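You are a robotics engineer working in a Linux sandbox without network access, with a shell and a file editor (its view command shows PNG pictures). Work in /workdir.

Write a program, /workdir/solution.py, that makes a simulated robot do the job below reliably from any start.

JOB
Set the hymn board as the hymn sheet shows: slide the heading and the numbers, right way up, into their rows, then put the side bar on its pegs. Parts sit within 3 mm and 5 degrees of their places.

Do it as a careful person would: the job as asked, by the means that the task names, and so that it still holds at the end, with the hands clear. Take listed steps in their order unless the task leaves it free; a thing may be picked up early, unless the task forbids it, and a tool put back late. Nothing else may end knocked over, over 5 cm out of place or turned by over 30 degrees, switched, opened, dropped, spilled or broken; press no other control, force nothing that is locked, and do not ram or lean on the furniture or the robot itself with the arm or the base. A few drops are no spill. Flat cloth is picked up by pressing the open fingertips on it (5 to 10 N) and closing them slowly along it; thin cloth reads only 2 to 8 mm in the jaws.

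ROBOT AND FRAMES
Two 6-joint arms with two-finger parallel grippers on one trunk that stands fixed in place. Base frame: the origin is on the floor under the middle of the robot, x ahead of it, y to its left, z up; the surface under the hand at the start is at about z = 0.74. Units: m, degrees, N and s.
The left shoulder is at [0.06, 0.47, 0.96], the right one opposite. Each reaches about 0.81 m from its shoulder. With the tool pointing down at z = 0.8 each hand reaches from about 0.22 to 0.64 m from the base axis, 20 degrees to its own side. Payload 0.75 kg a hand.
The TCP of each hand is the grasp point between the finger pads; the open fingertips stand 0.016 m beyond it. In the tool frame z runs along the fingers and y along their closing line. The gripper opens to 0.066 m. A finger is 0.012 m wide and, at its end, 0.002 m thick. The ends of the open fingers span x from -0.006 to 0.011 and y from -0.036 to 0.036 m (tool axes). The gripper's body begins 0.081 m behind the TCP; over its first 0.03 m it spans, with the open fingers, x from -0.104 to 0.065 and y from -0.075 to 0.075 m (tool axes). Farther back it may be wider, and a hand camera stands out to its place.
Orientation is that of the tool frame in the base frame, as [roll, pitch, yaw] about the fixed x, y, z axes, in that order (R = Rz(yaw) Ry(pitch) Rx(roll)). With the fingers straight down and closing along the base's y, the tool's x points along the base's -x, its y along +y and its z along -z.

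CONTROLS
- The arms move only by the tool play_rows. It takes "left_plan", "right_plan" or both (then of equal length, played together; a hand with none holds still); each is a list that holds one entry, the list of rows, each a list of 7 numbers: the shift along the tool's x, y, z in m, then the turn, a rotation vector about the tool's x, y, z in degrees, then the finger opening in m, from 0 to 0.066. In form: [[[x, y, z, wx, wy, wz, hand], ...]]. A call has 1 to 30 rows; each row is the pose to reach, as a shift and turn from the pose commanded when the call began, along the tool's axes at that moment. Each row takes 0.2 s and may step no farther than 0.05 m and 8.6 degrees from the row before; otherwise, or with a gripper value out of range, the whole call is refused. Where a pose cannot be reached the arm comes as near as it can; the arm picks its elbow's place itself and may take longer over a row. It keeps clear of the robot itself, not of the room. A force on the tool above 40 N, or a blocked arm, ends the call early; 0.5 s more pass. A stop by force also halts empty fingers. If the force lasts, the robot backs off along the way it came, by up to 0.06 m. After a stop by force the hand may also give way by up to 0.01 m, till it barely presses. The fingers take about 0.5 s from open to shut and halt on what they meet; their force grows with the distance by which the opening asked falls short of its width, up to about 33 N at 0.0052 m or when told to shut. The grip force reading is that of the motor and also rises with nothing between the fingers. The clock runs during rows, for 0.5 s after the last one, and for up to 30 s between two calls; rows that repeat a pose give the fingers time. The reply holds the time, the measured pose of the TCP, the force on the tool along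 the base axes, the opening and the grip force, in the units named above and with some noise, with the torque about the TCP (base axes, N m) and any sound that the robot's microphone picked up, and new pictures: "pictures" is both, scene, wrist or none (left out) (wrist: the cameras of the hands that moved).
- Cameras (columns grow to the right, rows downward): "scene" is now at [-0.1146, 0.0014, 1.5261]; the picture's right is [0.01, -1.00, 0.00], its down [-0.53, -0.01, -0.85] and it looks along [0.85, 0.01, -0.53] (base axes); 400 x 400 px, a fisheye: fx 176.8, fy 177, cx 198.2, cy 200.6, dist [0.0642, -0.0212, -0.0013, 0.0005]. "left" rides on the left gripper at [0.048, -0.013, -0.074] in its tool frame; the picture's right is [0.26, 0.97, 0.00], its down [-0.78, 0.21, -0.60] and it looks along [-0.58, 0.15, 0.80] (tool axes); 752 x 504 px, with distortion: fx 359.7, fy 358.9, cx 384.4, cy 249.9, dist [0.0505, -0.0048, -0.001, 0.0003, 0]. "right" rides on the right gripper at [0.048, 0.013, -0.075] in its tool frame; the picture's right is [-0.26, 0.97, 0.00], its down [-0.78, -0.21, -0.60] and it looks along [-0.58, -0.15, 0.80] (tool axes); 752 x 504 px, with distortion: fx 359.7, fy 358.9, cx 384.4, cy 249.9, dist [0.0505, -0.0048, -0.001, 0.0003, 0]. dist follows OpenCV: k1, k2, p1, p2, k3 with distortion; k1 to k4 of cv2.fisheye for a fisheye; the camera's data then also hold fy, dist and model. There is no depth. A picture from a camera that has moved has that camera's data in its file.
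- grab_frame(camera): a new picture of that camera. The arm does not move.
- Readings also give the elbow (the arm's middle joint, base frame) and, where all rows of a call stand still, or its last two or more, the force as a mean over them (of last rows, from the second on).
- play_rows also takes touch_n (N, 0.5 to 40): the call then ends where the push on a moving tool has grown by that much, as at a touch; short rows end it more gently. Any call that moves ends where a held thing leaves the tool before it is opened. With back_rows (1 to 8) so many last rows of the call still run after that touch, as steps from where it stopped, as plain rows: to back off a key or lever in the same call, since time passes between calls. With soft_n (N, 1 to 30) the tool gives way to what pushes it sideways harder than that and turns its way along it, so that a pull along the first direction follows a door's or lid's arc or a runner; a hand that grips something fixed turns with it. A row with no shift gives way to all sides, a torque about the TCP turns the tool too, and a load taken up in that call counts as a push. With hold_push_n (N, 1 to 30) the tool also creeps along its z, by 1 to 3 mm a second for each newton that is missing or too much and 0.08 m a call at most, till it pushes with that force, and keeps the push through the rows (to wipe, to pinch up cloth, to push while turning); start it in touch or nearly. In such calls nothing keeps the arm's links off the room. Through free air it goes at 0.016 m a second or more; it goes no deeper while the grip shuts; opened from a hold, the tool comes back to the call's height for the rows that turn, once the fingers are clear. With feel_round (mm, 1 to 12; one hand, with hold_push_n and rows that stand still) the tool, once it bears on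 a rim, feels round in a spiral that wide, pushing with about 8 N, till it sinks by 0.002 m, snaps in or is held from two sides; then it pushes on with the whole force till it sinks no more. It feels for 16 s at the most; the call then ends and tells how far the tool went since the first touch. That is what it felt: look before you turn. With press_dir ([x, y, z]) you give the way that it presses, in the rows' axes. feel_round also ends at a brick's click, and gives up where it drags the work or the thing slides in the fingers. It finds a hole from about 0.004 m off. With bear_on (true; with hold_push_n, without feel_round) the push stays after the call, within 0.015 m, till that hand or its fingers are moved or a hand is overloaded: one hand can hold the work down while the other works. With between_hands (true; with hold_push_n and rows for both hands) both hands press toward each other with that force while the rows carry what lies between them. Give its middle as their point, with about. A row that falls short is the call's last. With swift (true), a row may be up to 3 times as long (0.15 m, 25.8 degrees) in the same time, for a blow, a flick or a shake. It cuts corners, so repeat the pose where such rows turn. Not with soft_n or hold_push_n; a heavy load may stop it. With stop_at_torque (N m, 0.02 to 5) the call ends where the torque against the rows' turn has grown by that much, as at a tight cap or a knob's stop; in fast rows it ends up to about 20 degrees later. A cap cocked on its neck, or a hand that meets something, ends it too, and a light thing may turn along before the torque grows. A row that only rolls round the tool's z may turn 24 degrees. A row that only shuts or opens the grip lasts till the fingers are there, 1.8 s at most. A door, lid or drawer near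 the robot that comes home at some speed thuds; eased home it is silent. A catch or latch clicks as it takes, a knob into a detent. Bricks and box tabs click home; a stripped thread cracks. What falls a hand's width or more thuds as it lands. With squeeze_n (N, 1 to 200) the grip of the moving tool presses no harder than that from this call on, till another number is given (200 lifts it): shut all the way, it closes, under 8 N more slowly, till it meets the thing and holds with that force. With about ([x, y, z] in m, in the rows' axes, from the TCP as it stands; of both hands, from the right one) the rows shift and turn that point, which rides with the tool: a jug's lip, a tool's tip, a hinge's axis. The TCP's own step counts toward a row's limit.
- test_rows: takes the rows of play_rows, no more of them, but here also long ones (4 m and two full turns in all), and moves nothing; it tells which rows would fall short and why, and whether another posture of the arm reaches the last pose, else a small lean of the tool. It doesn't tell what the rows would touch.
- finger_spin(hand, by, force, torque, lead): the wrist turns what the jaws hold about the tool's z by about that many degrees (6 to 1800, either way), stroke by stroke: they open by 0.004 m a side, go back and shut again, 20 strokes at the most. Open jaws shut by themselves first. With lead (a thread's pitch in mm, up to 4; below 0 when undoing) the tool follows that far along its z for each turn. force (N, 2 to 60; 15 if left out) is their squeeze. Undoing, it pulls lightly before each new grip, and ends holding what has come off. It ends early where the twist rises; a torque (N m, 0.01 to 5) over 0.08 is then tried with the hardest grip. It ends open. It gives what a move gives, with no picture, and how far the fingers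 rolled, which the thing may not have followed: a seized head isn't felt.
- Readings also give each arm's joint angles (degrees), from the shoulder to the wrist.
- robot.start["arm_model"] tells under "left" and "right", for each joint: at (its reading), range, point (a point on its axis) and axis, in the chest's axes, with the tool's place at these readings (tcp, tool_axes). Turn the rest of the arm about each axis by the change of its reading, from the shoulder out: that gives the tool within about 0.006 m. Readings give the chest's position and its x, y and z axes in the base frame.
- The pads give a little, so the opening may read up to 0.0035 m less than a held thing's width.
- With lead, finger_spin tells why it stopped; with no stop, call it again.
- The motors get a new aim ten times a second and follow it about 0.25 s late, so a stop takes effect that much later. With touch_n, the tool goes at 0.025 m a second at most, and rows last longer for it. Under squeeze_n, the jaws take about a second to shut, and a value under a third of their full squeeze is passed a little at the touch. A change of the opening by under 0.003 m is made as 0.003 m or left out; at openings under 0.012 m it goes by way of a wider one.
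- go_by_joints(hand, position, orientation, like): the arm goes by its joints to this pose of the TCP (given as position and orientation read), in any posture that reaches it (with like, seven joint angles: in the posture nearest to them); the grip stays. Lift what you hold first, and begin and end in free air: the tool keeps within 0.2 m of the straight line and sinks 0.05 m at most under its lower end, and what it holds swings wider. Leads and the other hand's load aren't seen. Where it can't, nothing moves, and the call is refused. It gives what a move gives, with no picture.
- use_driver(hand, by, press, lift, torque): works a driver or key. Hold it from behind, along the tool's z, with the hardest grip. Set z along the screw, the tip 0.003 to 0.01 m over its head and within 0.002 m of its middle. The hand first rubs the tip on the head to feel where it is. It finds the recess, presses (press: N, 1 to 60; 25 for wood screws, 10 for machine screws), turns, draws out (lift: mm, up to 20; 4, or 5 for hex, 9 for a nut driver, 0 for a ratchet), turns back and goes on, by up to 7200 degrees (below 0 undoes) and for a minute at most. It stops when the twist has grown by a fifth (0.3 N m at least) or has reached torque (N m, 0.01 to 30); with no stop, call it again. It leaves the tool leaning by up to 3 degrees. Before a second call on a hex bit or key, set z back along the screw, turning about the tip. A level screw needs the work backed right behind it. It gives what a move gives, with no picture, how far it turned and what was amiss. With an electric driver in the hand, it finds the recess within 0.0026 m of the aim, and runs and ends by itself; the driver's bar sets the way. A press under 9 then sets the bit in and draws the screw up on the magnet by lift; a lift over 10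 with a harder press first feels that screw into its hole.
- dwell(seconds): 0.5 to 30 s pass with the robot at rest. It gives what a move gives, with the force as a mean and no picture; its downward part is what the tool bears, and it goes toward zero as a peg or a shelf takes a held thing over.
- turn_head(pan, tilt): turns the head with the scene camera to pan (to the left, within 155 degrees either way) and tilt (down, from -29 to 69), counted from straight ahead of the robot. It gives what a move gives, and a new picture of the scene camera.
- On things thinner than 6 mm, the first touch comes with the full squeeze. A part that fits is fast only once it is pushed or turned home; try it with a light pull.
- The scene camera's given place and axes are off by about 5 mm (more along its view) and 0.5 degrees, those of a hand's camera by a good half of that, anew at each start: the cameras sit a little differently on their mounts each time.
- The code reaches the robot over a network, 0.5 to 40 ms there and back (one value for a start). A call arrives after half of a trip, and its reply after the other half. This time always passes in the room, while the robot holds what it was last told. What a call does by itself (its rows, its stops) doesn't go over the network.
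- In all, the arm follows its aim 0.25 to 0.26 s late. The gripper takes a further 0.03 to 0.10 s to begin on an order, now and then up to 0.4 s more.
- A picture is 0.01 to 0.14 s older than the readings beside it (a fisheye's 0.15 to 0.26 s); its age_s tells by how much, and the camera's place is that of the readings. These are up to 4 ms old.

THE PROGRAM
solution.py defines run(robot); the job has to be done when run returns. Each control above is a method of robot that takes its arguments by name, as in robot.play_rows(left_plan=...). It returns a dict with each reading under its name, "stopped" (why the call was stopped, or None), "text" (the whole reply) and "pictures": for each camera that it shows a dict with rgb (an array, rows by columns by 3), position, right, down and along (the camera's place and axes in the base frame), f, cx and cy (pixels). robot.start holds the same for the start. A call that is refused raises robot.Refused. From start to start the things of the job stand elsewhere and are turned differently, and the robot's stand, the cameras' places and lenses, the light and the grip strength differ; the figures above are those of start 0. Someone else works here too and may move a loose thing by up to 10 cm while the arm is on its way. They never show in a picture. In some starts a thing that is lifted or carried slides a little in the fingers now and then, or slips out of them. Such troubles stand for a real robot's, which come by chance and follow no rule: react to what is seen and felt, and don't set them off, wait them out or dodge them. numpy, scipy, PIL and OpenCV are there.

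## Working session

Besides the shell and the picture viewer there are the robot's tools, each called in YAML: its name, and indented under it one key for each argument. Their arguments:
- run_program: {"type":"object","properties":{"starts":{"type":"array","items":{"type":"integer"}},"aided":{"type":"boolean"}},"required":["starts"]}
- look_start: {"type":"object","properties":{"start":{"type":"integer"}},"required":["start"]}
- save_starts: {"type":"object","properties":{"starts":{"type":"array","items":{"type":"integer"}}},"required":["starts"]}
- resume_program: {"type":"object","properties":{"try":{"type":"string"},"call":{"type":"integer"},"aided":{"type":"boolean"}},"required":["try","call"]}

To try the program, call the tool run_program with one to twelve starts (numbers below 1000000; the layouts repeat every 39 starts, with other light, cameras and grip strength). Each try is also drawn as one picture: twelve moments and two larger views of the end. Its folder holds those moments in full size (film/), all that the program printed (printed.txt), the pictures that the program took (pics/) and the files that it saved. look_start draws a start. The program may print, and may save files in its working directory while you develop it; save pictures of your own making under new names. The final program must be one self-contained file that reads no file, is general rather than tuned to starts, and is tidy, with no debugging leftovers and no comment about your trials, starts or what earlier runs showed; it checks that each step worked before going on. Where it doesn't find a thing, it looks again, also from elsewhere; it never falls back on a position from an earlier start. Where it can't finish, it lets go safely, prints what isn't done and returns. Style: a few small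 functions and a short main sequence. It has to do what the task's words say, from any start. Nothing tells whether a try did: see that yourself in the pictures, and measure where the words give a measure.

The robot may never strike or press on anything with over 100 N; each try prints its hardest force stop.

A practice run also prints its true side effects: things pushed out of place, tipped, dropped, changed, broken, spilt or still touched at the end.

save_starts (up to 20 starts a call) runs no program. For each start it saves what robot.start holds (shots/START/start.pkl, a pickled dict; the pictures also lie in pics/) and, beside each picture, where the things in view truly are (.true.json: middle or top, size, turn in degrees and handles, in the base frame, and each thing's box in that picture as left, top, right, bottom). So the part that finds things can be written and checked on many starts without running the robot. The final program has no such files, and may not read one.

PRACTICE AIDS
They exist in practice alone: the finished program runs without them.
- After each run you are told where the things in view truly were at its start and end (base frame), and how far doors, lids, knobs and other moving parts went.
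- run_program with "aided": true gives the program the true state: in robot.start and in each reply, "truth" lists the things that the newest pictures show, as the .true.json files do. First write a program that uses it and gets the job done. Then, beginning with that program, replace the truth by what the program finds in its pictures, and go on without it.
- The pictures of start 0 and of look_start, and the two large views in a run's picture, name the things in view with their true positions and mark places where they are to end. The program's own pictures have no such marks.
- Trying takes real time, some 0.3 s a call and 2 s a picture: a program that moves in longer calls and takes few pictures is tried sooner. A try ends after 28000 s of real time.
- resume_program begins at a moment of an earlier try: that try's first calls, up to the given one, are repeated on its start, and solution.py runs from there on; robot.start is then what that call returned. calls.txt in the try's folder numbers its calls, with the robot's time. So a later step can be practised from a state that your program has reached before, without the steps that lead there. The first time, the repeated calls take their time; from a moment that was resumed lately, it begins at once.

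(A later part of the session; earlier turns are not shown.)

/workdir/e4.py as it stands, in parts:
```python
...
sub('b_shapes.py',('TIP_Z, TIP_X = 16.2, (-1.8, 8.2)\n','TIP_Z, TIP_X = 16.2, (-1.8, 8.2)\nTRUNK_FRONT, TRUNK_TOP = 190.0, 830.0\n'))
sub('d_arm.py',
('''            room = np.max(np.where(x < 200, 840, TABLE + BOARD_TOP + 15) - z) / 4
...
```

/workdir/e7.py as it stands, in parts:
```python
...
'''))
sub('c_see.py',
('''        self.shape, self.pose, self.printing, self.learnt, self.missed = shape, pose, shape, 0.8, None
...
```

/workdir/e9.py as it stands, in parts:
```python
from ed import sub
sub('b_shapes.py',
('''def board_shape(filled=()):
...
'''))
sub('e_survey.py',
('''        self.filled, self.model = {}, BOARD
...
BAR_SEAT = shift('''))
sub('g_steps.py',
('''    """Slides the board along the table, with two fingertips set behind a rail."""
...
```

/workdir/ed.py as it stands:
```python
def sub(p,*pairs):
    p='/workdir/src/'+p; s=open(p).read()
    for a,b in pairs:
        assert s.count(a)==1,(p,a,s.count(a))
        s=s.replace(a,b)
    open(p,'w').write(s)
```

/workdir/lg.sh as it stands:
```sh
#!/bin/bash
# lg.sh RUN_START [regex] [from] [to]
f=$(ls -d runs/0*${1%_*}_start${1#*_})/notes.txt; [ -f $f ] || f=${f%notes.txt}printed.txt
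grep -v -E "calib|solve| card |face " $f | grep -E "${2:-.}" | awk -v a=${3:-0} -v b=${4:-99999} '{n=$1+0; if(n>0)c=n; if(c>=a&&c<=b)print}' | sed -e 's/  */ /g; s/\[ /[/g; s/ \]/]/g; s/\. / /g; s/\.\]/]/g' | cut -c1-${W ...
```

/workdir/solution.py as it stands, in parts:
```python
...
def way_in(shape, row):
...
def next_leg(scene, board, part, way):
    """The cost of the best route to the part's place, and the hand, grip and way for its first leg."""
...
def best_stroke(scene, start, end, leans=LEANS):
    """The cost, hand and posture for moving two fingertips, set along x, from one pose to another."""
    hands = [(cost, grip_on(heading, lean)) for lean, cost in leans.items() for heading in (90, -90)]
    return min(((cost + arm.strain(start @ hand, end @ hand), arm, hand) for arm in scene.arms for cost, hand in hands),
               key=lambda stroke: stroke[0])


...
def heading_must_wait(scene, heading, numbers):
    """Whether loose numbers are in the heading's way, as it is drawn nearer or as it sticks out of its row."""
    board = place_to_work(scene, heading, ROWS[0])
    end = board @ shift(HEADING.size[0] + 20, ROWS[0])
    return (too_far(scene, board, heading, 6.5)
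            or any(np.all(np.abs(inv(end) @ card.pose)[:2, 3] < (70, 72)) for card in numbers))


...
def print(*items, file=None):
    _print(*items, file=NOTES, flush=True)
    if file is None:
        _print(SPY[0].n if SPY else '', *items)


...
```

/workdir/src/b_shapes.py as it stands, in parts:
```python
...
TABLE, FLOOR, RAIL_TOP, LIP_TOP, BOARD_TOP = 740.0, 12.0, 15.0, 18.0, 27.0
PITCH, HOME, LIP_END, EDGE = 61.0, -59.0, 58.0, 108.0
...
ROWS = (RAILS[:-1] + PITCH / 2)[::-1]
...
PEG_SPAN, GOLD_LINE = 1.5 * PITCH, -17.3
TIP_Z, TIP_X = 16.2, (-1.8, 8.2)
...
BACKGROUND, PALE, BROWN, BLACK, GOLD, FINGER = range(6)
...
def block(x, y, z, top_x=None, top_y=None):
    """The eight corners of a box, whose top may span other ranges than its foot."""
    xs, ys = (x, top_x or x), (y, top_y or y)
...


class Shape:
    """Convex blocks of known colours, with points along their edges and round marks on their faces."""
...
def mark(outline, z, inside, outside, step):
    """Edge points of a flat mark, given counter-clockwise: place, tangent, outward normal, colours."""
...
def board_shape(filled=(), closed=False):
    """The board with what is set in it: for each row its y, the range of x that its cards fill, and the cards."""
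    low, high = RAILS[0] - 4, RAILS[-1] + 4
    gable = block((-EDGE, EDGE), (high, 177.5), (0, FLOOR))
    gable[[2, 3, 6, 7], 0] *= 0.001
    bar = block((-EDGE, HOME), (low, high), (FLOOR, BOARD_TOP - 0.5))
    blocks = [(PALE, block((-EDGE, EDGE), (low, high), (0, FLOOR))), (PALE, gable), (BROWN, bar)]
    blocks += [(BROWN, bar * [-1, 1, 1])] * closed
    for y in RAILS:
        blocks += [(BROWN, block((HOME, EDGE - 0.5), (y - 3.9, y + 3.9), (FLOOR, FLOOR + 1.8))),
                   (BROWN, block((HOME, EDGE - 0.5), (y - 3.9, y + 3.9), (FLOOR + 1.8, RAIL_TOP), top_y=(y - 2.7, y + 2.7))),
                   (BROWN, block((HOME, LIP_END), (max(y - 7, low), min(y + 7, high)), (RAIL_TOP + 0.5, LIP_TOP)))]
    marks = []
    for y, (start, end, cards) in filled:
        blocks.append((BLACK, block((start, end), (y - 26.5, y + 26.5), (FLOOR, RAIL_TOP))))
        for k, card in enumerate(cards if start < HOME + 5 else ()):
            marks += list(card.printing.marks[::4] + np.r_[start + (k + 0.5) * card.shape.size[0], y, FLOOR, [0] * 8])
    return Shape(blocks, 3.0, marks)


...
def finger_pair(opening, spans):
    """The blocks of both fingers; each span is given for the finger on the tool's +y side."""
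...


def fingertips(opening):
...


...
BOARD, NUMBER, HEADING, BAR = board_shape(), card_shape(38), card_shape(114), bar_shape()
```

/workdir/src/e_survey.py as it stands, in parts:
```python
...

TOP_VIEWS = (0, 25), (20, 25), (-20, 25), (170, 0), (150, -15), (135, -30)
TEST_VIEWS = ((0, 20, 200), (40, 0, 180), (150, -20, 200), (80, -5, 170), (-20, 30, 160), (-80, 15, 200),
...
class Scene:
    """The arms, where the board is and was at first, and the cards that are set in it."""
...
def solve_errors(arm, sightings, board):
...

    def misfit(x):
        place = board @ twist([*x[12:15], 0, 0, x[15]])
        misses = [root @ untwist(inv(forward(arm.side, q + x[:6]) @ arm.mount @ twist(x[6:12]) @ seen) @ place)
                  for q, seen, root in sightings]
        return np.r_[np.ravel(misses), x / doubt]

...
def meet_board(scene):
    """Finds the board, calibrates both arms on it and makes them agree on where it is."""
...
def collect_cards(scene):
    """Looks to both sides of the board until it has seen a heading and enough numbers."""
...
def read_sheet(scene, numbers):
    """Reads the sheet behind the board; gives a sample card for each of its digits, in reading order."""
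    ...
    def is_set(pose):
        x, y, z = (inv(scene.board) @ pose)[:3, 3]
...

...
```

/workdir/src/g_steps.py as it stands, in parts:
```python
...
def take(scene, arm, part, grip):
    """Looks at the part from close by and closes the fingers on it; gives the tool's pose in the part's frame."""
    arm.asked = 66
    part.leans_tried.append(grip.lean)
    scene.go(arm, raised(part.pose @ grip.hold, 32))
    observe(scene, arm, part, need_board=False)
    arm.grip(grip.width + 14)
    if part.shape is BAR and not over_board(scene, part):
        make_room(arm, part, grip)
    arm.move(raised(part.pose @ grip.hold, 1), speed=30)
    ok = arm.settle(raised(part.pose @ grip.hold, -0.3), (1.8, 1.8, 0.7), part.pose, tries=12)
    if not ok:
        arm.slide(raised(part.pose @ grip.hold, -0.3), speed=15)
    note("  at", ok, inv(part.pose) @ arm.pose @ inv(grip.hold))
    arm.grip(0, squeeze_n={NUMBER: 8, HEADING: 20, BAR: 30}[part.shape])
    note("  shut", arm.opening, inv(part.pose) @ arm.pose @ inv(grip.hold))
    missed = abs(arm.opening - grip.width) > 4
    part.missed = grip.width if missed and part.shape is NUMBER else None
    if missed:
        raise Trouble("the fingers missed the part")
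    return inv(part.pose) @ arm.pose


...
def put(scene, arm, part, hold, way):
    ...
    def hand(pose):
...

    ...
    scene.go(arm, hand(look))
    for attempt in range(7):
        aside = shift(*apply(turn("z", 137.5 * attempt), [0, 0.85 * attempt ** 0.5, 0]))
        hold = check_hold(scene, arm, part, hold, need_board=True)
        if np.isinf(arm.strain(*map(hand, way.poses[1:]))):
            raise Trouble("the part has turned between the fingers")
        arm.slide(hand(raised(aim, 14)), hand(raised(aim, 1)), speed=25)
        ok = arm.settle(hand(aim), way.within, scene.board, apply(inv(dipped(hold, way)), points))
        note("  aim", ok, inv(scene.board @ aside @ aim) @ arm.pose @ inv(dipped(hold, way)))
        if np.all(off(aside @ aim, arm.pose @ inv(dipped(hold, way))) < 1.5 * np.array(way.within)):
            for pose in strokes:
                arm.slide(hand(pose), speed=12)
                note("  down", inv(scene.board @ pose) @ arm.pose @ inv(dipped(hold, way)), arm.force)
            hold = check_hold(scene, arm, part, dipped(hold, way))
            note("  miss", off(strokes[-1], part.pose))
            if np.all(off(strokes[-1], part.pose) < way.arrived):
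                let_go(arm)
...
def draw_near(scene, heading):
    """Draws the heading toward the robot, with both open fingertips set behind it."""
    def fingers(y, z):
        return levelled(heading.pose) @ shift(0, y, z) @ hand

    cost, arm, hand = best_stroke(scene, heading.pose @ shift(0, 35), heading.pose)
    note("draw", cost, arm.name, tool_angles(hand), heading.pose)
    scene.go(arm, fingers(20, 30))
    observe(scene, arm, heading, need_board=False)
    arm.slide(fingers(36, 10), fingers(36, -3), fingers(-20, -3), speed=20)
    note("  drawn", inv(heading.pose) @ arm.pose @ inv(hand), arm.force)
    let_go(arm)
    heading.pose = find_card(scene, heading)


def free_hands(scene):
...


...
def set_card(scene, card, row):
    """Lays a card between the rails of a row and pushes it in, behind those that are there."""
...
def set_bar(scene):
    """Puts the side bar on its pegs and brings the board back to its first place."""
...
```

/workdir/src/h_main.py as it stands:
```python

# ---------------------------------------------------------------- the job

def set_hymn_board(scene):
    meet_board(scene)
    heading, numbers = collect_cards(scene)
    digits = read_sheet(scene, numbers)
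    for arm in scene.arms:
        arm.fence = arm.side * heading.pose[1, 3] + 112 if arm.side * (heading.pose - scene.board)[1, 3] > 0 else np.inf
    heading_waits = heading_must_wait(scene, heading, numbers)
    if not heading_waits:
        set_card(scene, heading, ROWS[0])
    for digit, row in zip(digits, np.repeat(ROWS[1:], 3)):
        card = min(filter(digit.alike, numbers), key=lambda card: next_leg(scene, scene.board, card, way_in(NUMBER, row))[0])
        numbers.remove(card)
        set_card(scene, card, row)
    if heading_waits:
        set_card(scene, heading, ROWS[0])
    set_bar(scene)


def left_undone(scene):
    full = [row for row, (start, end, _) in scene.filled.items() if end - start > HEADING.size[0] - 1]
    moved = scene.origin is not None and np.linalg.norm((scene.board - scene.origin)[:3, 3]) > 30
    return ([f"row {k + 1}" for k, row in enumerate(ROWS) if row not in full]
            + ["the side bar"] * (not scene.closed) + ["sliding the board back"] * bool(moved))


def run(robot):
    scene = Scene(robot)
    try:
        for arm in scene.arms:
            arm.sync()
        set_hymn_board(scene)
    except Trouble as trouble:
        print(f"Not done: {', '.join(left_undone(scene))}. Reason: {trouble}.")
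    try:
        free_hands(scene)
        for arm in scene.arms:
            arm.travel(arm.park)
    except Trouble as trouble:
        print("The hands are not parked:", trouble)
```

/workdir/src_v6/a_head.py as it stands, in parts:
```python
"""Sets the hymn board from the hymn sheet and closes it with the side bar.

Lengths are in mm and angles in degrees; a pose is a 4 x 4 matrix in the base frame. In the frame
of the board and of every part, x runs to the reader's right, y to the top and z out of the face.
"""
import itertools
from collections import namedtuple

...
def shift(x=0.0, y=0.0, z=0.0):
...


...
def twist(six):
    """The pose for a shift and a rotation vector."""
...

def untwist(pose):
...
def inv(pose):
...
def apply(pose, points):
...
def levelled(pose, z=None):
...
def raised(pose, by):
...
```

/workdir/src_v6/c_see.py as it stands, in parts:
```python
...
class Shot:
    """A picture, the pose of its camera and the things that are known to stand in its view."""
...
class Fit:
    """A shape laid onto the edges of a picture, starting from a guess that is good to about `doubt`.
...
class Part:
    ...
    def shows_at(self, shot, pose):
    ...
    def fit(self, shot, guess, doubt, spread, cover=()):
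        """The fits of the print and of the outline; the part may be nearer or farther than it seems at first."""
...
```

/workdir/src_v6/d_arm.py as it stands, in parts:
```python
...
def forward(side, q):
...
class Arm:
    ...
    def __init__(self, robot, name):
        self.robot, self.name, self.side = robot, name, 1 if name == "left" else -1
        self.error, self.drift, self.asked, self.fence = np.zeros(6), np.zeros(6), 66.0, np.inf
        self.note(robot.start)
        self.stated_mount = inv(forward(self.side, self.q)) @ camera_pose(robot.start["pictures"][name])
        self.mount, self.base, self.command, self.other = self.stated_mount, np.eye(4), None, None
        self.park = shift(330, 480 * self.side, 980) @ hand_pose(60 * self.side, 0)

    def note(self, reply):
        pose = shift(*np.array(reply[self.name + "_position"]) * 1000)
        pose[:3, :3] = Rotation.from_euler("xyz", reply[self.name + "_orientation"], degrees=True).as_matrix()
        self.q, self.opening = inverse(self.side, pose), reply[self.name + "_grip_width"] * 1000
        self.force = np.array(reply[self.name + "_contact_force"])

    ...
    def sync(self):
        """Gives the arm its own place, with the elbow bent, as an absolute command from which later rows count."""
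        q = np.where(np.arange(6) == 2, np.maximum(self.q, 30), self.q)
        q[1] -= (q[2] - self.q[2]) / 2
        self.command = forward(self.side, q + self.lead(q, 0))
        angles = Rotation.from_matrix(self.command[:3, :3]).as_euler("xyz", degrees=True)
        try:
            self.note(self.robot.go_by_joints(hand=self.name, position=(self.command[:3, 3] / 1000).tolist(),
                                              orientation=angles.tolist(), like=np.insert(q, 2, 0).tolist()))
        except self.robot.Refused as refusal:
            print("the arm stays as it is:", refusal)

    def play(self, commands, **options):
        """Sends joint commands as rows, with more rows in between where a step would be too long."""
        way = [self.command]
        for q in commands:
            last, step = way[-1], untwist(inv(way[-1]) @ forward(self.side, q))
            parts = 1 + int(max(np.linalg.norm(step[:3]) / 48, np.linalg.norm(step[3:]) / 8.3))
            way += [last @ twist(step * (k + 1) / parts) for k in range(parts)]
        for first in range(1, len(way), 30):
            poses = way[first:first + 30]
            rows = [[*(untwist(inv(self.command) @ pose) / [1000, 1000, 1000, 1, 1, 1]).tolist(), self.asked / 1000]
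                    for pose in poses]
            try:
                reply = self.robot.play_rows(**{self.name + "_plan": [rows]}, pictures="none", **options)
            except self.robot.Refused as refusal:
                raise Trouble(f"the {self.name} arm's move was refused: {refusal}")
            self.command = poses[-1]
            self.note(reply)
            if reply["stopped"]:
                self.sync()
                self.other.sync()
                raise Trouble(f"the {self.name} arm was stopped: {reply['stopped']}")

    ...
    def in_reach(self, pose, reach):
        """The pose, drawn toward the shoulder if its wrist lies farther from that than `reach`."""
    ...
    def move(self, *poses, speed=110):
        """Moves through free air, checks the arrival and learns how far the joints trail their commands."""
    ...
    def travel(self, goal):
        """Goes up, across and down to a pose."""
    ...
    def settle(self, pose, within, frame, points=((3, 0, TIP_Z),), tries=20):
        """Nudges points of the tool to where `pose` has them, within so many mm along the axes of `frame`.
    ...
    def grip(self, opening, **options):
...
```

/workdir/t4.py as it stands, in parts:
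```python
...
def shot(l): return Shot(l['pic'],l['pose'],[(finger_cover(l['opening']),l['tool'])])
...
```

View /workdir/v/ends38.png

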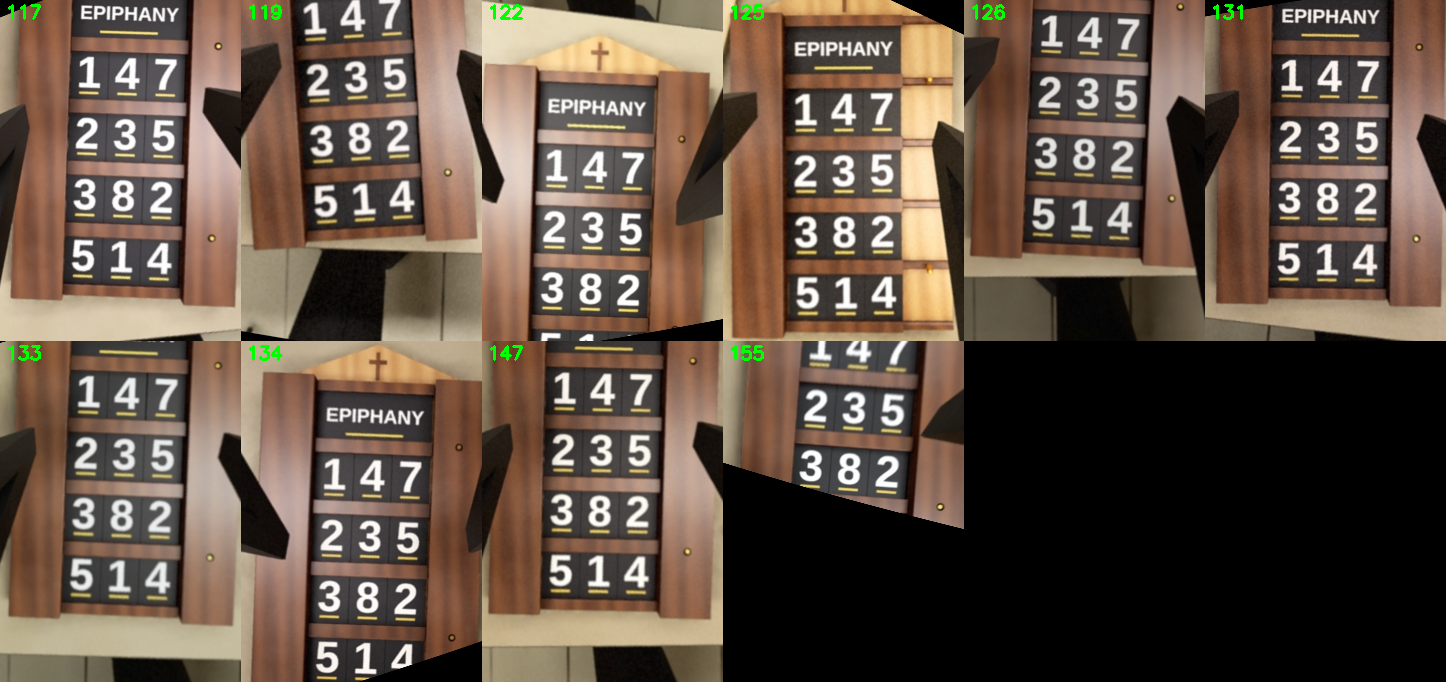

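```bash
cd /workdir && W=170 ./lg.sh 38_119 "aim|miss|down|part" 725 823; echo; W=150 ./lg.sh 38_125 "carry|miss|SET|trying" 0 2000 | tail -50; echo; W=150 ./lg.sh 38_122 "carry|miss|SET|trying|aim" 170 330
```

```text
725/161 part 0.92 0.93 197 [-13.6 -51.6 18.9 -0.1 0.1 0.2] [-0.14 -0.18 0.16 -0.06 0.35 -0.1] [0 0.04 -0 -0.01 -0 0]
729/162 part 0.94 0.95 212 [-13.4 -50.1 18.8 0.1 0.4 0] [0.18 1.53 -0.08 0.22 0.35 -0.19] [0.01 -0 0.04 0.02 -0.04 -0]
734/163 part 0.97 0.98 198 [-10.3 -50.9 50 -0.2 -0.4 0.3] [1.31 0.62 0.03 0.04 -0.09 0.2] [0.01 0.04 0.03 0 -0.03 -0]
736/164 part 0.89 0.92 187 [86.6 -22.7 40.4 0.3 0.8 -0.9] [0.1 -0.55 -0.65 -0.05 0.93 -0.03] [-0.03 0.01 -0.05 -0.03 0.08 0.01]
739/164 aim True [-0.2 0 0.2 0 0.1 -0.1]
740/164 down [0.4 1.6 10.4 0.4 0.4 -0.2] [-7 -6.6 22.3]
741/164 down [-4.4 1.8 11.3 0.8 0.9 -0.1] [-3.3 -2.6 21.8]
742/164 down [-1.3 0.5 5.2 0.4 0.3 -0.5] [-4.9 -5 10.1]
743/165 part 0.94 0.94 191 [83.4 -21.4 17.1 1.7 0.5 -0.1] [0.28 -0.58 3.73 1.25 0.33 0.2] [-0 0.03 -0 -0 -0 0]
743/165 miss [1.23 0.2 11.83]
746/166 part 0.91 0.92 189 [85.2 -21.8 41.9 1.5 -0.1 -0.2] [0.38 0.12 0.34 1.4 0.21 -0.02] [-0.01 0.02 -0.02 -0.01 0 0]
754/166 aim True [0.3 0.1 -0.3 0.1 -0.2 -0]
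755/166 down [-0.4 -0.1 7.8 0.2 0.1 -0.3] [-6.1 -6.1 17.8]
756/166 down [-5.1 0.1 8.8 0.5 0.5 -0.3] [-1.7 -1.3 18.4]
757/166 down [-1.3 0.3 8.8 0.5 0.4 -0.3] [-11.8 -9.2 18.7]
758/167 part 0.94 0.95 194 [83.3 -21 17.1 1.7 0.4 -0.2] [0.16 0.25 0.36 1.28 -0.02 -0.04] [0.03 0.06 0.06 0.02 -0.14 -0.01]
758/167 miss [1.46 0.28 11.87]
761/168 part 0.90 0.92 188 [84 -22.6 39.3 1 -0.3 -0.1] [0.52 -0.61 0.3 1.07 -0.13 0.02] [0.01 0.13 0.02 -0.02 -0.07 -0.01]
782/168 aim False [-0.7 0.7 -0.3 0.4 0.3 -0.1]
784/169 part 0.85 0.88 180 [86 -22.5 38.3 0.2 -0.2 0.1] [0.23 0.37 0 0.21 -0.04 -0] [0 0 0.01 0.01 -0 -0.01]
799/169 aim True [0.2 -0.5 -0.6 0.4 0 0.2]
800/169 down [-3.8 3.8 16.1 1.1 0.7 0.4] [-11.5 -10.5 25.1]
801/169 down [-8.6 3.9 17.1 1.3 1.2 0.4] [-4.4 -2 30.1]
802/169 down [-4.8 4.1 17 1 0.7 0.4] [-14 -12.7 26.5]
803/170 part 0.89 0.94 193 [79.8 -17.9 24.4 0.4 0.6 0.2] [0.11 -0.33 -0.06 -0.54 -0.17 -0.15] [0.03 0.06 0.05 0.01 -0.05 -0.01]
803/170 miss [5.07 3.31 17.02]
806/171 part 0.90 0.91 187 [84.4 -21.3 40.3 -0.5 -0.2 -0.3] [-0.01 0.24 -0 -0.38 -0.03 -0.01] [-0 -0.01 -0.01 0 0.03 -0]
815/171 aim True [0.4 0.1 0.4 0 -0.4 0.1]
816/171 down [0.4 -0.4 5 0.1 -0 -0.4] [-1.2 -1 12.2]
817/171 down [-4.3 -0.3 6.3 0.6 0.4 -0.4] [1.6 2.7 14.1]
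818/171 down [-0.6 -0.2 6 0.3 0.3 -0.4] [-7.8 -6.8 11.5]
819/172 part 0.93 0.94 192 [83.7 -21.2 13.5 0.3 0.2 -0.4] [0.35 0 -0.15 0.15 -0.1 -0.12] [0.02 0.14 0.05 0 -0.06 -0]
819/172 miss [1.39 0.02 5.99]
823/173 part 0.89 0.90 202 [83.8 -21.8 13.3 0.5 -0.3 -0.5] [0.08 -0.54 -0.15 0.19 -0.48 -0.06] [-0 -0.02 0 0.01 0 0]

281/66 carry 38.00 0.25 right [-90 -20 0] [0 6.67] [81 -21.2 10.5 0 0 0]
308/70 miss [0.71 0.48 1.14]
350/79 SET -21.20 51.18
350/79 carry 38.00 2.75 left [-90 -20 0] [0 6.67] [-20 9.3 16.5 0 0 180]
366/83 miss [0.02 1.01 1.26]
370/84 carry 38.00 0.26 right [-90 -20 0] [0 6.67] [81 -21.2 10.5 0 0 0]
trying again: the right arm was stopped: stopped in row 13 (right hand): the held thing left the tool; the commanded pose is now the measured one
424/93 SET -21.20 50.84
424/93 carry 38.00 2.45 right [-90 -12 0] [0 5.32] [81 -21.2 10.5 0 0 0]
438/97 miss [0.4 0.14 2.74]
461/102 SET -21.20 55.51
461/102 carry 38.00 3.10 left [90 -20 -0] [-0 -6.67] [10 -51.7 16.5 0 0 0]
475/106 miss [1.51 1.04 4.19]
479/107 carry 38.00 0.26 right [-90 -12 0] [0 5.32] [81 -82.2 10.5 0 0 0]
505/111 miss [0.17 0.09 0.35]
518/114 SET -82.20 48.50
518/114 carry 38.00 0.79 right [-90 -20 0] [0 6.67] [81 -82.2 10.5 0 0 0]
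533/118 miss [1.21 1.89 3.96]
541/120 miss [0.27 0.83 4.06]
554/123 SET -82.20 50.51
554/123 carry 38.00 2.77 left [-90 -20 0] [0 6.67] [-20 9.3 16.5 0 0 180]
569/127 miss [0.99 0.01 3.19]
573/128 carry 38.00 0.25 right [-90 -20 0] [0 6.67] [81 -82.2 10.5 0 0 0]
trying again: the right arm was stopped: stopped in row 30 (right hand): the held thing left the tool; the commanded pose is now the measured one
608/133 carry 38.00 0.25 right [-90 -12 0] [0 5.32] [81 -82.2 10.5 0 0 0]
623/137 miss [0.31 0.48 1.08]
636/140 SET -82.20 56.37
648/142 carry 38.00 3.43 left [-0 -20 -0] [-6.67 0] [10 -112.7 16.5 0 0 0]
675/146 miss [0.57 0.04 1.22]
679/147 carry 38.00 0.25 right [-90 -12 0] [0 5.32] [81 -143.2 10.5 0 0 0]
706/151 miss [0.52 0.8 1.53]
719/154 SET -143.20 49.25
719/154 carry 38.00 2.92 left [-90 -20 0] [0 6.67] [-20 -51.7 16.5 0 0 180]
736/158 miss [1.28 0.25 2.37]
740/159 carry 38.00 0.25 right [-90 -20 0] [0 6.67] [81 -143.2 10.5 0 0 0]
773/163 miss [0.82 1.11 1.83]
786/166 SET -143.20 51.38
786/166 carry 38.00 3.10 left [180 -20 -0] [6.67 -0] [-20 -51.7 16.5 0 0 180]
813/170 miss [0.59 0.61 1.34]
817/171 carry 38.00 0.25 right [-90 -20 0] [0 6.67] [81 -143.2 10.5 0 0 0]
846/175 miss [0.12 1.69 3.01]
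853/177 miss [1.05 0.94 1.29]
866/180 SET -143.20 57.28
875/183 carry 49.00 6.28 left [-90 12 -0] [0 15.94] [-15 -51.7 16.5 0 0 0]
899/187 miss [0.96 0.3 1.99]
903/188 carry 49.00 0.75 right [90 -4 -0] [-0 -18.92] [84.5 -21.2 8 0 0 0]
927/192 miss [1.51 0.55 16.18]
945/194 miss [1.27 0.43 8.65]
955/196 miss [1.11 0.38 6.66]
959/197 SET bar [83.7 -20.7 14.3 0.6 -0.5 -0.2]

177/45 SET -21.20 46.79
177/45 carry 38.00 0.00 left [-90 -20 0] [0 6.67] [81 -21.2 10.5 0 0 0]
191/48 aim True [0.9 -0.4 -0.7 0.2 0.3 0.3]
193/49 miss [1.22 0.39 1.63]
206/52 SET -21.20 44.03
206/52 carry 38.00 2.42 left [90 -4 -0] [-0 -3.92] [81 -21.2 10.5 0 0 0]
217/55 aim True [0.6 0.4 0.5 0 -0.2 0]
219/56 miss [1.1 2.27 5.9]
223/57 aim True [0.3 -0.2 1 -0 0 -0.1]
225/58 miss [1.04 1.92 6.17]
238/59 aim True [0 0.4 1.1 -0.4 0.3 0.4]
240/60 miss [0.66 2.37 6.68]
250/61 aim True [-1.1 -0.5 1 -0.7 0.6 0.1]
252/62 miss [2.81 0.05 6.71]
260/63 aim True [-0.4 0 1.5 0.1 0.1 -0]
262/64 miss [0.47 2.33 6.52]
268/65 aim True [-0 -0.2 1.1 -0.1 0.1 -0.1]
270/66 miss [0.41 0.21 6.47]
274/67 aim True [0.1 0.2 1.3 -0.1 0.2 -0]
276/68 miss [3.43 2.01 6.75]
trying again: the part does not go in
289/70 carry 38.00 2.39 left [-90 4 0] [0 2.46] [81 -21.2 10.5 0 0 0]
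trying again: the fingers missed the part
306/73 carry 38.00 3.65 left [-0 -20 -0] [-6.67 0] [38 129.8 16.5 0 0 180]
320/76 aim True [0.2 -1.2 0.3 0 0.1 -0.2]
322/77 miss [1 0.1 1.52]
326/78 carry 38.00 0.25 left [-90 -20 0] [0 6.67] [81 -21.2 10.5 0 0 0]
```

```bash
cd /workdir && cp -r src src_v7 && cat > strip.py <<'E'
import re,glob,ast
s=''.join(open(f).read() for f in sorted(glob.glob('/workdir/src/[a-z]_*.py')))
out=[]
for l in s.split('\n'):
    t=l.strip()
    if re.match(r'(note|trace|remember)\(',t) or t.startswith('if part.face is not None: note') or t=='before = self.q': continue
    out.append(l)
s='\n'.join(out)
ast.parse(s)
open('/workdir/solution.py','w').write(s)
for k,l in enumerate(out,1):
    if len(l)>120: print(k,len(l),l)
print(len(out),'lines')
E
python3 strip.py; python3 -m pyflakes solution.py 2>&1 | head; grep -n "ok\b" solution.py
```

```text
159 125                    (BROWN, block((HOME, EDGE - 0.5), (y - 3.9, y + 3.9), (FLOOR + 1.8, RAIL_TOP), top_y=(y - 2.7, y + 2.7))),
178 122     return Shape(blocks, 2.0, [row for y in (-PEG_SPAN, PEG_SPAN) for row in mark(ring + [0, y], 15, FINGER, BROWN, 1.5)])
188 122     return Shape(finger_pair(opening, [((-12.1, 14.3), (2.9, 14.8), (-13.8, TIP_Z), TIP_X, (0.2, 1.95))]), 1.0, above=-13)
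421 122         fits = [Fit(shot, self.printing, shift(*depth * ray) @ outline.pose, doubt, 7, cover) for depth in (0, -5, 5, 10)]
439 123     spots = [apply(plane, [*middle - 260, 0]) for box, middle in zip(boxes, middles) if box[4] > 15 and max(box[2:4]) < 14]
631 121         """Joint angles along a smoothly timed move. The wrist turns the way its range allows, upright if it is empty."""
680 128             corners = [self.in_reach(raised(pose, level - pose[2, 3]), 601) for pose in (start, goal) if pose[2, 3] < level - 2]
804 122     return best.x[:6], arm.mount @ twist(best.x[6:12]), levelled(board @ twist([*best.x[12:15], 0, 0, best.x[15]]), TABLE)
816 122         tips = Fit(Shot(shot.lens, arm.stated_mount), fingertips(arm.opening), np.eye(4), (4, 3, 4, 0.25, 0.25, 0.25), 25)
907 121         twins = [fit.pose for fit in fits if fit.share > 0.65 and not is_set(fit.pose) and card.shows_at(shot, fit.pose)]
1371 125         card = min(filter(digit.alike, numbers), key=lambda card: next_leg(scene, scene.board, card, way_in(NUMBER, row))[0])
1400 lines
python3.13: No module named pyflakes
334:    """Level poses within `spread` and `swing` of the guess, those first that look most like the shape."""
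712:    def look(self):
752:        """Brings a hand's camera to look at a point, and gives that arm, if any can do so."""
762:        return arm and arm.look()
815:        shot = arm.look()
917:# Leaning fingertips slip over a rail, the more so where cards leave little of it to hook.
923:# A part's poses on the board: for a last look, for the aim, and down into its place; how near it has to come to the
1021:def best_hook(scene, goal):
1027:        hook = shift(-8, row + 9 * way, (RAIL_TOP if filled else FLOOR) - 5)
1028:        start = scene.board @ hook
1029:        end = shift(*4 * unit(travel) + (part - 1) * travel) @ levelled(goal, scene.board[2, 3]) @ hook
1033:            hooks.append((cost + 2.5 * filled + 5 * (1 - part), arm, row, hook @ hand, end @ hand))
1034:    return min(hooks, key=lambda hook: hook[0], default=[np.inf] * 5)
1087:    shot, loose = arm.look(), part and arm.asked > 0
1135:    ok = arm.settle(raised(part.pose @ grip.hold, -0.3), (1.8, 1.8, 0.7), part.pose, tries=12)
1136:    if not ok:
1157:    look, aim, *strokes = way.poses
1166:    scene.go(arm, hand(look))
1173:        ok = arm.settle(hand(aim), way.within, scene.board, apply(inv(dipped(hold, way)), points))
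1182:        arm.slide(scene.board @ raised(aim, 14) @ hold, hand(look), speed=40)
1234:        cost, arm, row, hook, end = best_hook(scene, goal)
1237:        scene.go(arm, raised(scene.board @ hook, 45))
1240:        arm.move(raised(scene.board @ hook, 14), speed=40)
1241:        arm.slide(scene.board @ hook, speed=15)
1247:        for touched in ROWS[np.abs(ROWS - hook[1, 3]) < PITCH]:
```

```bash
cd /workdir && cat > e11.py <<'E'
from ed import sub
sub('a_head.py',
('''"""Sets the hymn board from the hymn sheet and closes it with the side bar.

''','''"""Sets the hymn board from the hymn sheet and closes it with the side bar.

Both arms are first calibrated on pictures of the board, and the sheet's digits are matched to the loose cards.
Each card is laid between the open ends of its rails and pushed in; then the bar goes on its pegs. Every step is
checked in a picture and tried again if it failed. The main sequence is set_hymn_board, at the end of the file.

'''))
sub('b_shapes.py',
('''        blocks += [(BROWN, block((HOME, EDGE - 0.5), (y - 3.9, y + 3.9), (FLOOR, FLOOR + 1.8))),
                   (BROWN, block((HOME, EDGE - 0.5), (y - 3.9, y + 3.9), (FLOOR + 1.8, RAIL_TOP), top_y=(y - 2.7, y + 2.7))),
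''','''        rail = (HOME, EDGE - 0.5), (y - 3.9, y + 3.9)
        blocks += [(BROWN, block(*rail, (FLOOR, FLOOR + 1.8))),
                   (BROWN, block(*rail, (FLOOR + 1.8, RAIL_TOP), top_y=(y - 2.7, y + 2.7))),
'''),
('''    return Shape(blocks, 2.0, [row for y in (-PEG_SPAN, PEG_SPAN) for row in mark(ring + [0, y], 15, FINGER, BROWN, 1.5)])
''','''    holes = [row for y in (-PEG_SPAN, PEG_SPAN) for row in mark(ring + [0, y], 15, FINGER, BROWN, 1.5)]
    return Shape(blocks, 2.0, holes)
'''),
('''    return Shape(finger_pair(opening, [((-12.1, 14.3), (2.9, 14.8), (-13.8, TIP_Z), TIP_X, (0.2, 1.95))]), 1.0, above=-13)
''','''    tip = (-12.1, 14.3), (2.9, 14.8), (-13.8, TIP_Z), TIP_X, (0.2, 1.95)
    return Shape(finger_pair(opening, [tip]), 1.0, above=-13)
'''))
sub('c_see.py',
('''        fits = [Fit(shot, self.printing, shift(*depth * ray) @ outline.pose, doubt, 7, cover) for depth in (0, -5, 5, 10)]
''','''        fits = [Fit(shot, self.printing, shift(*by * ray) @ outline.pose, doubt, 7, cover) for by in (0, -5, 5, 10)]
'''),
('''    spots = [apply(plane, [*middle - 260, 0]) for box, middle in zip(boxes, middles) if box[4] > 15 and max(box[2:4]) < 14]
''','''    spots = [apply(plane, [*at - 260, 0]) for box, at in zip(boxes, middles) if box[4] > 15 and max(box[2:4]) < 14]
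'''))
sub('d_arm.py',
('''"""Joint angles along a smoothly timed move. The wrist turns the way its range allows, upright if it is empty."""''',
 '''"""Joint angles along a smoothly timed move. The wrist turns the way its range allows, upright if empty."""'''),
('''            corners = [self.in_reach(raised(pose, level - pose[2, 3]), 601) for pose in (start, goal) if pose[2, 3] < level - 2]
''','''            corners = [self.in_reach(raised(pose, level - pose[2, 3]), 601)
                       for pose in (start, goal) if pose[2, 3] < level - 2]
'''),
('''        self.note(robot.start)''','''        self.read(robot.start)'''),
('''    def note(self, reply):''','''    def read(self, reply):'''),
('''self.note(self.robot.go_by''','''self.read(self.robot.go_by'''),
('''            self.note(reply)''','''            self.read(reply)'''))
sub('e_survey.py',
('''    def misfit(x):
        place = board @ twist([*x[12:15], 0, 0, x[15]])
        misses = [root @ untwist(inv(forward(arm.side, q + x[:6]) @ arm.mount @ twist(x[6:12]) @ seen) @ place)
''','''    def place(x):
        return board @ twist([*x[12:15], 0, 0, x[15]])

    def misfit(x):
        misses = [root @ untwist(inv(forward(arm.side, q + x[:6]) @ arm.mount @ twist(x[6:12]) @ seen) @ place(x))
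'''),
('''levelled(board @ twist([*best.x[12:15], 0, 0, best.x[15]]), TABLE)''','''levelled(place(best.x), TABLE)'''),
('''        tips = Fit(Shot(shot.lens, arm.stated_mount), fingertips(arm.opening), np.eye(4), (4, 3, 4, 0.25, 0.25, 0.25), 25)
''','''        tips = Fit(Shot(shot.lens, arm.stated_mount), fingertips(arm.opening), np.eye(4), MOUNT_DOUBT, 25)
'''),
('''TOP_VIEWS = (0, 25)''','''MOUNT_DOUBT = 4, 3, 4, 0.25, 0.25, 0.25
TOP_VIEWS = (0, 25)'''),
('''        twins = [fit.pose for fit in fits if fit.share > 0.65 and not is_set(fit.pose) and card.shows_at(shot, fit.pose)]
''','''        twins = [fit.pose for fit in fits
                 if fit.share > 0.65 and not is_set(fit.pose) and card.shows_at(shot, fit.pose)]
'''))
sub('g_steps.py',
('''    ok = arm.settle(raised(part.pose @ grip.hold, -0.3), (1.8, 1.8, 0.7), part.pose, tries=12)
    if not ok:
''','''    if not arm.settle(raised(part.pose @ grip.hold, -0.3), (1.8, 1.8, 0.7), part.pose, tries=12):
'''),
('''note("  at", ok, ''','''note("  at", '''),
('''        ok = arm.settle(hand(aim)''','''        arm.settle(hand(aim)'''),
('''note("  aim", ok, ''','''note("  aim", '''),
('''    cost, arm, hand = best_stroke(scene, heading.pose @ shift(0, 35), heading.pose)
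    note("draw", cost, ''','''    _, arm, hand = best_stroke(scene, heading.pose @ shift(0, 35), heading.pose)
    note("draw", '''))
open('/workdir/src/h_main.py','w').write('''

# ---------------------------------------------------------------- the job

def fence_off(scene, heading):
    """Keeps the low hands within the work's own part of the table, which ends beyond the heading."""
    for arm in scene.arms:
        if arm.side * (heading.pose - scene.board)[1, 3] > 0:
            arm.fence = arm.side * heading.pose[1, 3] + 112


def set_numbers(scene, digits, numbers):
    """Sets the digits in reading order, each with the like card that is easiest to bring there."""
    for digit, row in zip(digits, np.repeat(ROWS[1:], 3)):
        way = way_in(NUMBER, row)
        card = min(filter(digit.alike, numbers), key=lambda card: next_leg(scene, scene.board, card, way)[0])
        numbers.remove(card)
        set_card(scene, card, row)


def set_hymn_board(scene):
    meet_board(scene)
    heading, numbers = collect_cards(scene)
    digits = read_sheet(scene, numbers)
    fence_off(scene, heading)
    if heading_must_wait(scene, heading, numbers):
        set_numbers(scene, digits, numbers)
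        set_card(scene, heading, ROWS[0])
    else:
        set_card(scene, heading, ROWS[0])
        set_numbers(scene, digits, numbers)
    set_bar(scene)


def left_undone(scene):
    full = [row for row, (start, end, _) in scene.filled.items() if end - start > HEADING.size[0] - 1]
    moved = scene.origin is not None and np.linalg.norm((scene.board - scene.origin)[:3, 3]) > 30
    return ([f"row {k + 1}" for k, row in enumerate(ROWS) if row not in full]
            + ["the side bar"] * (not scene.closed) + ["sliding the board back"] * bool(moved))


def run(robot):
    scene = Scene(robot)
    try:
        for arm in scene.arms:
            arm.sync()
        set_hymn_board(scene)
    except (Trouble, ValueError, robot.Refused) as trouble:
        print(f"Not done: {', '.join(left_undone(scene))}. Reason: {trouble}.")
    try:
        free_hands(scene)
        for arm in scene.arms:
            arm.travel(arm.park)
    except Trouble as trouble:
        print("The hands are not parked:", trouble)
''')
E
python3 e11.py && ./build.sh dev.py && python3 strip.py && python3 - <<'E'
import ast,re,builtins,collections
s=open('/workdir/solution.py').read()
t=ast.parse(s)
names=collections.Counter(re.findall(r'[A-Za-z_]\w*',s))
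top=set()
for n in t.body:
    if isinstance(n,(ast.FunctionDef,ast.ClassDef)): top.add(n.name)
    elif isinstance(n,ast.Assign):
        top|={x.id for tg in n.targets for x in ast.walk(tg) if isinstance(x,ast.Name)}
    elif isinstance(n,(ast.Import,ast.ImportFrom)): top|={a.asname or a.name for a in n.names}
print('unused top',[n for n in top if names[n]<2])
print('unused methods',[m.name for c in t.body if isinstance(c,ast.ClassDef) for m in c.body if isinstance(m,ast.FunctionDef) and names[m.name]<2])
fs=[f for f in t.body if isinstance(f,ast.FunctionDef)]+[m for c in t.body if isinstance(c,ast.ClassDef) for m in c.body if isinstance(m,ast.FunctionDef)]
for f in fs:
    st={x.id for x in ast.walk(f) if isinstance(x,ast.Name) and isinstance(x.ctx,ast.Store)}|{a.arg for a in ast.walk(f) if isinstance(a,ast.arg)}|{x.name for x in ast.walk(f) if isinstance(x,(ast.FunctionDef,ast.ExceptHandler)) and x is not f and x.name}
    ld={x.id for x in ast.walk(f) if isinstance(x,ast.Name) and isinstance(x.ctx,ast.Load)}
    u=st-ld-{'_','self'}; und=ld-st-top-set(dir(builtins))
    if u or und: print(f.name,'unused',u,'undefined',und)
print(max((f.end_lineno-f.lineno,f.name) for f in fs),len(fs))
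E
grep -n "note\b\|trace\|remember\|pickle\|open(" solution.py; grep -n "#" solution.py
```

```text
1423 lines
unused top ['run']
unused methods []
find_again unused {'pose'} undefined set()
(29, 'put') 127
23:# ---------------------------------------------------------------- poses
81:# ---------------------------------------------------------------- shapes
207:# ---------------------------------------------------------------- pictures
209:# How far a guess may be off: along its x, y, z and about them.
477:# ---------------------------------------------------------------- arms
726:# ---------------------------------------------------------------- survey
890:        # Close to the robot its trunk hides the near end, so the far end has to be in the picture.
925:# ---------------------------------------------------------------- choosing hands and grips
927:# How awkward each lean of the hand is: leaning back, its camera sees the work ever more from the side.
929:# Leaning fingertips slip over a rail, the more so where cards leave little of it to hook.
933:# The tool in the part's frame, the part's width between the fingers, and whether it can be set with that grip.
935:# A part's poses on the board: for a last look, for the aim, and down into its place; how near it has to come to the
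936:# aim and to the last pose; and how much lower its left end hangs, till that meets the board and it swivels level.
1083:# ---------------------------------------------------------------- steps
1370:# ---------------------------------------------------------------- the job
```

```bash
cd /workdir && cp solution.py final_a.py && md5sum solution.py && python3 - <<'E'
import random
random.seed()
L=list(range(39)); random.shuffle(L)
S=[l+39*random.randrange(10,25000) for l in L]
for k in range(0,39,12): print(S[k:k+12],[s%39 for s in S[k:k+12]])
open('draw.txt','w').write(str(S))
E
```

```text
2f73f928a984d2302abd1f1763135e91  solution.py
[348271, 958029, 148174, 882829, 160659, 935279, 131172, 346927, 305653, 174162, 778908, 54272] [1, 33, 13, 25, 18, 20, 15, 22, 10, 27, 0, 23]
[429381, 321131, 678955, 370938, 323673, 933788, 51440, 508449, 328043, 690287, 916741, 917077] [30, 5, 4, 9, 12, 11, 38, 6, 14, 26, 7, 31]
[861947, 930556, 129434, 493254, 507994, 849220, 837053, 237585, 793596, 240165, 49079, 701911] [8, 16, 32, 21, 19, 34, 35, 36, 24, 3, 17, 28]
[943880, 496304, 762253] [2, 29, 37]
```

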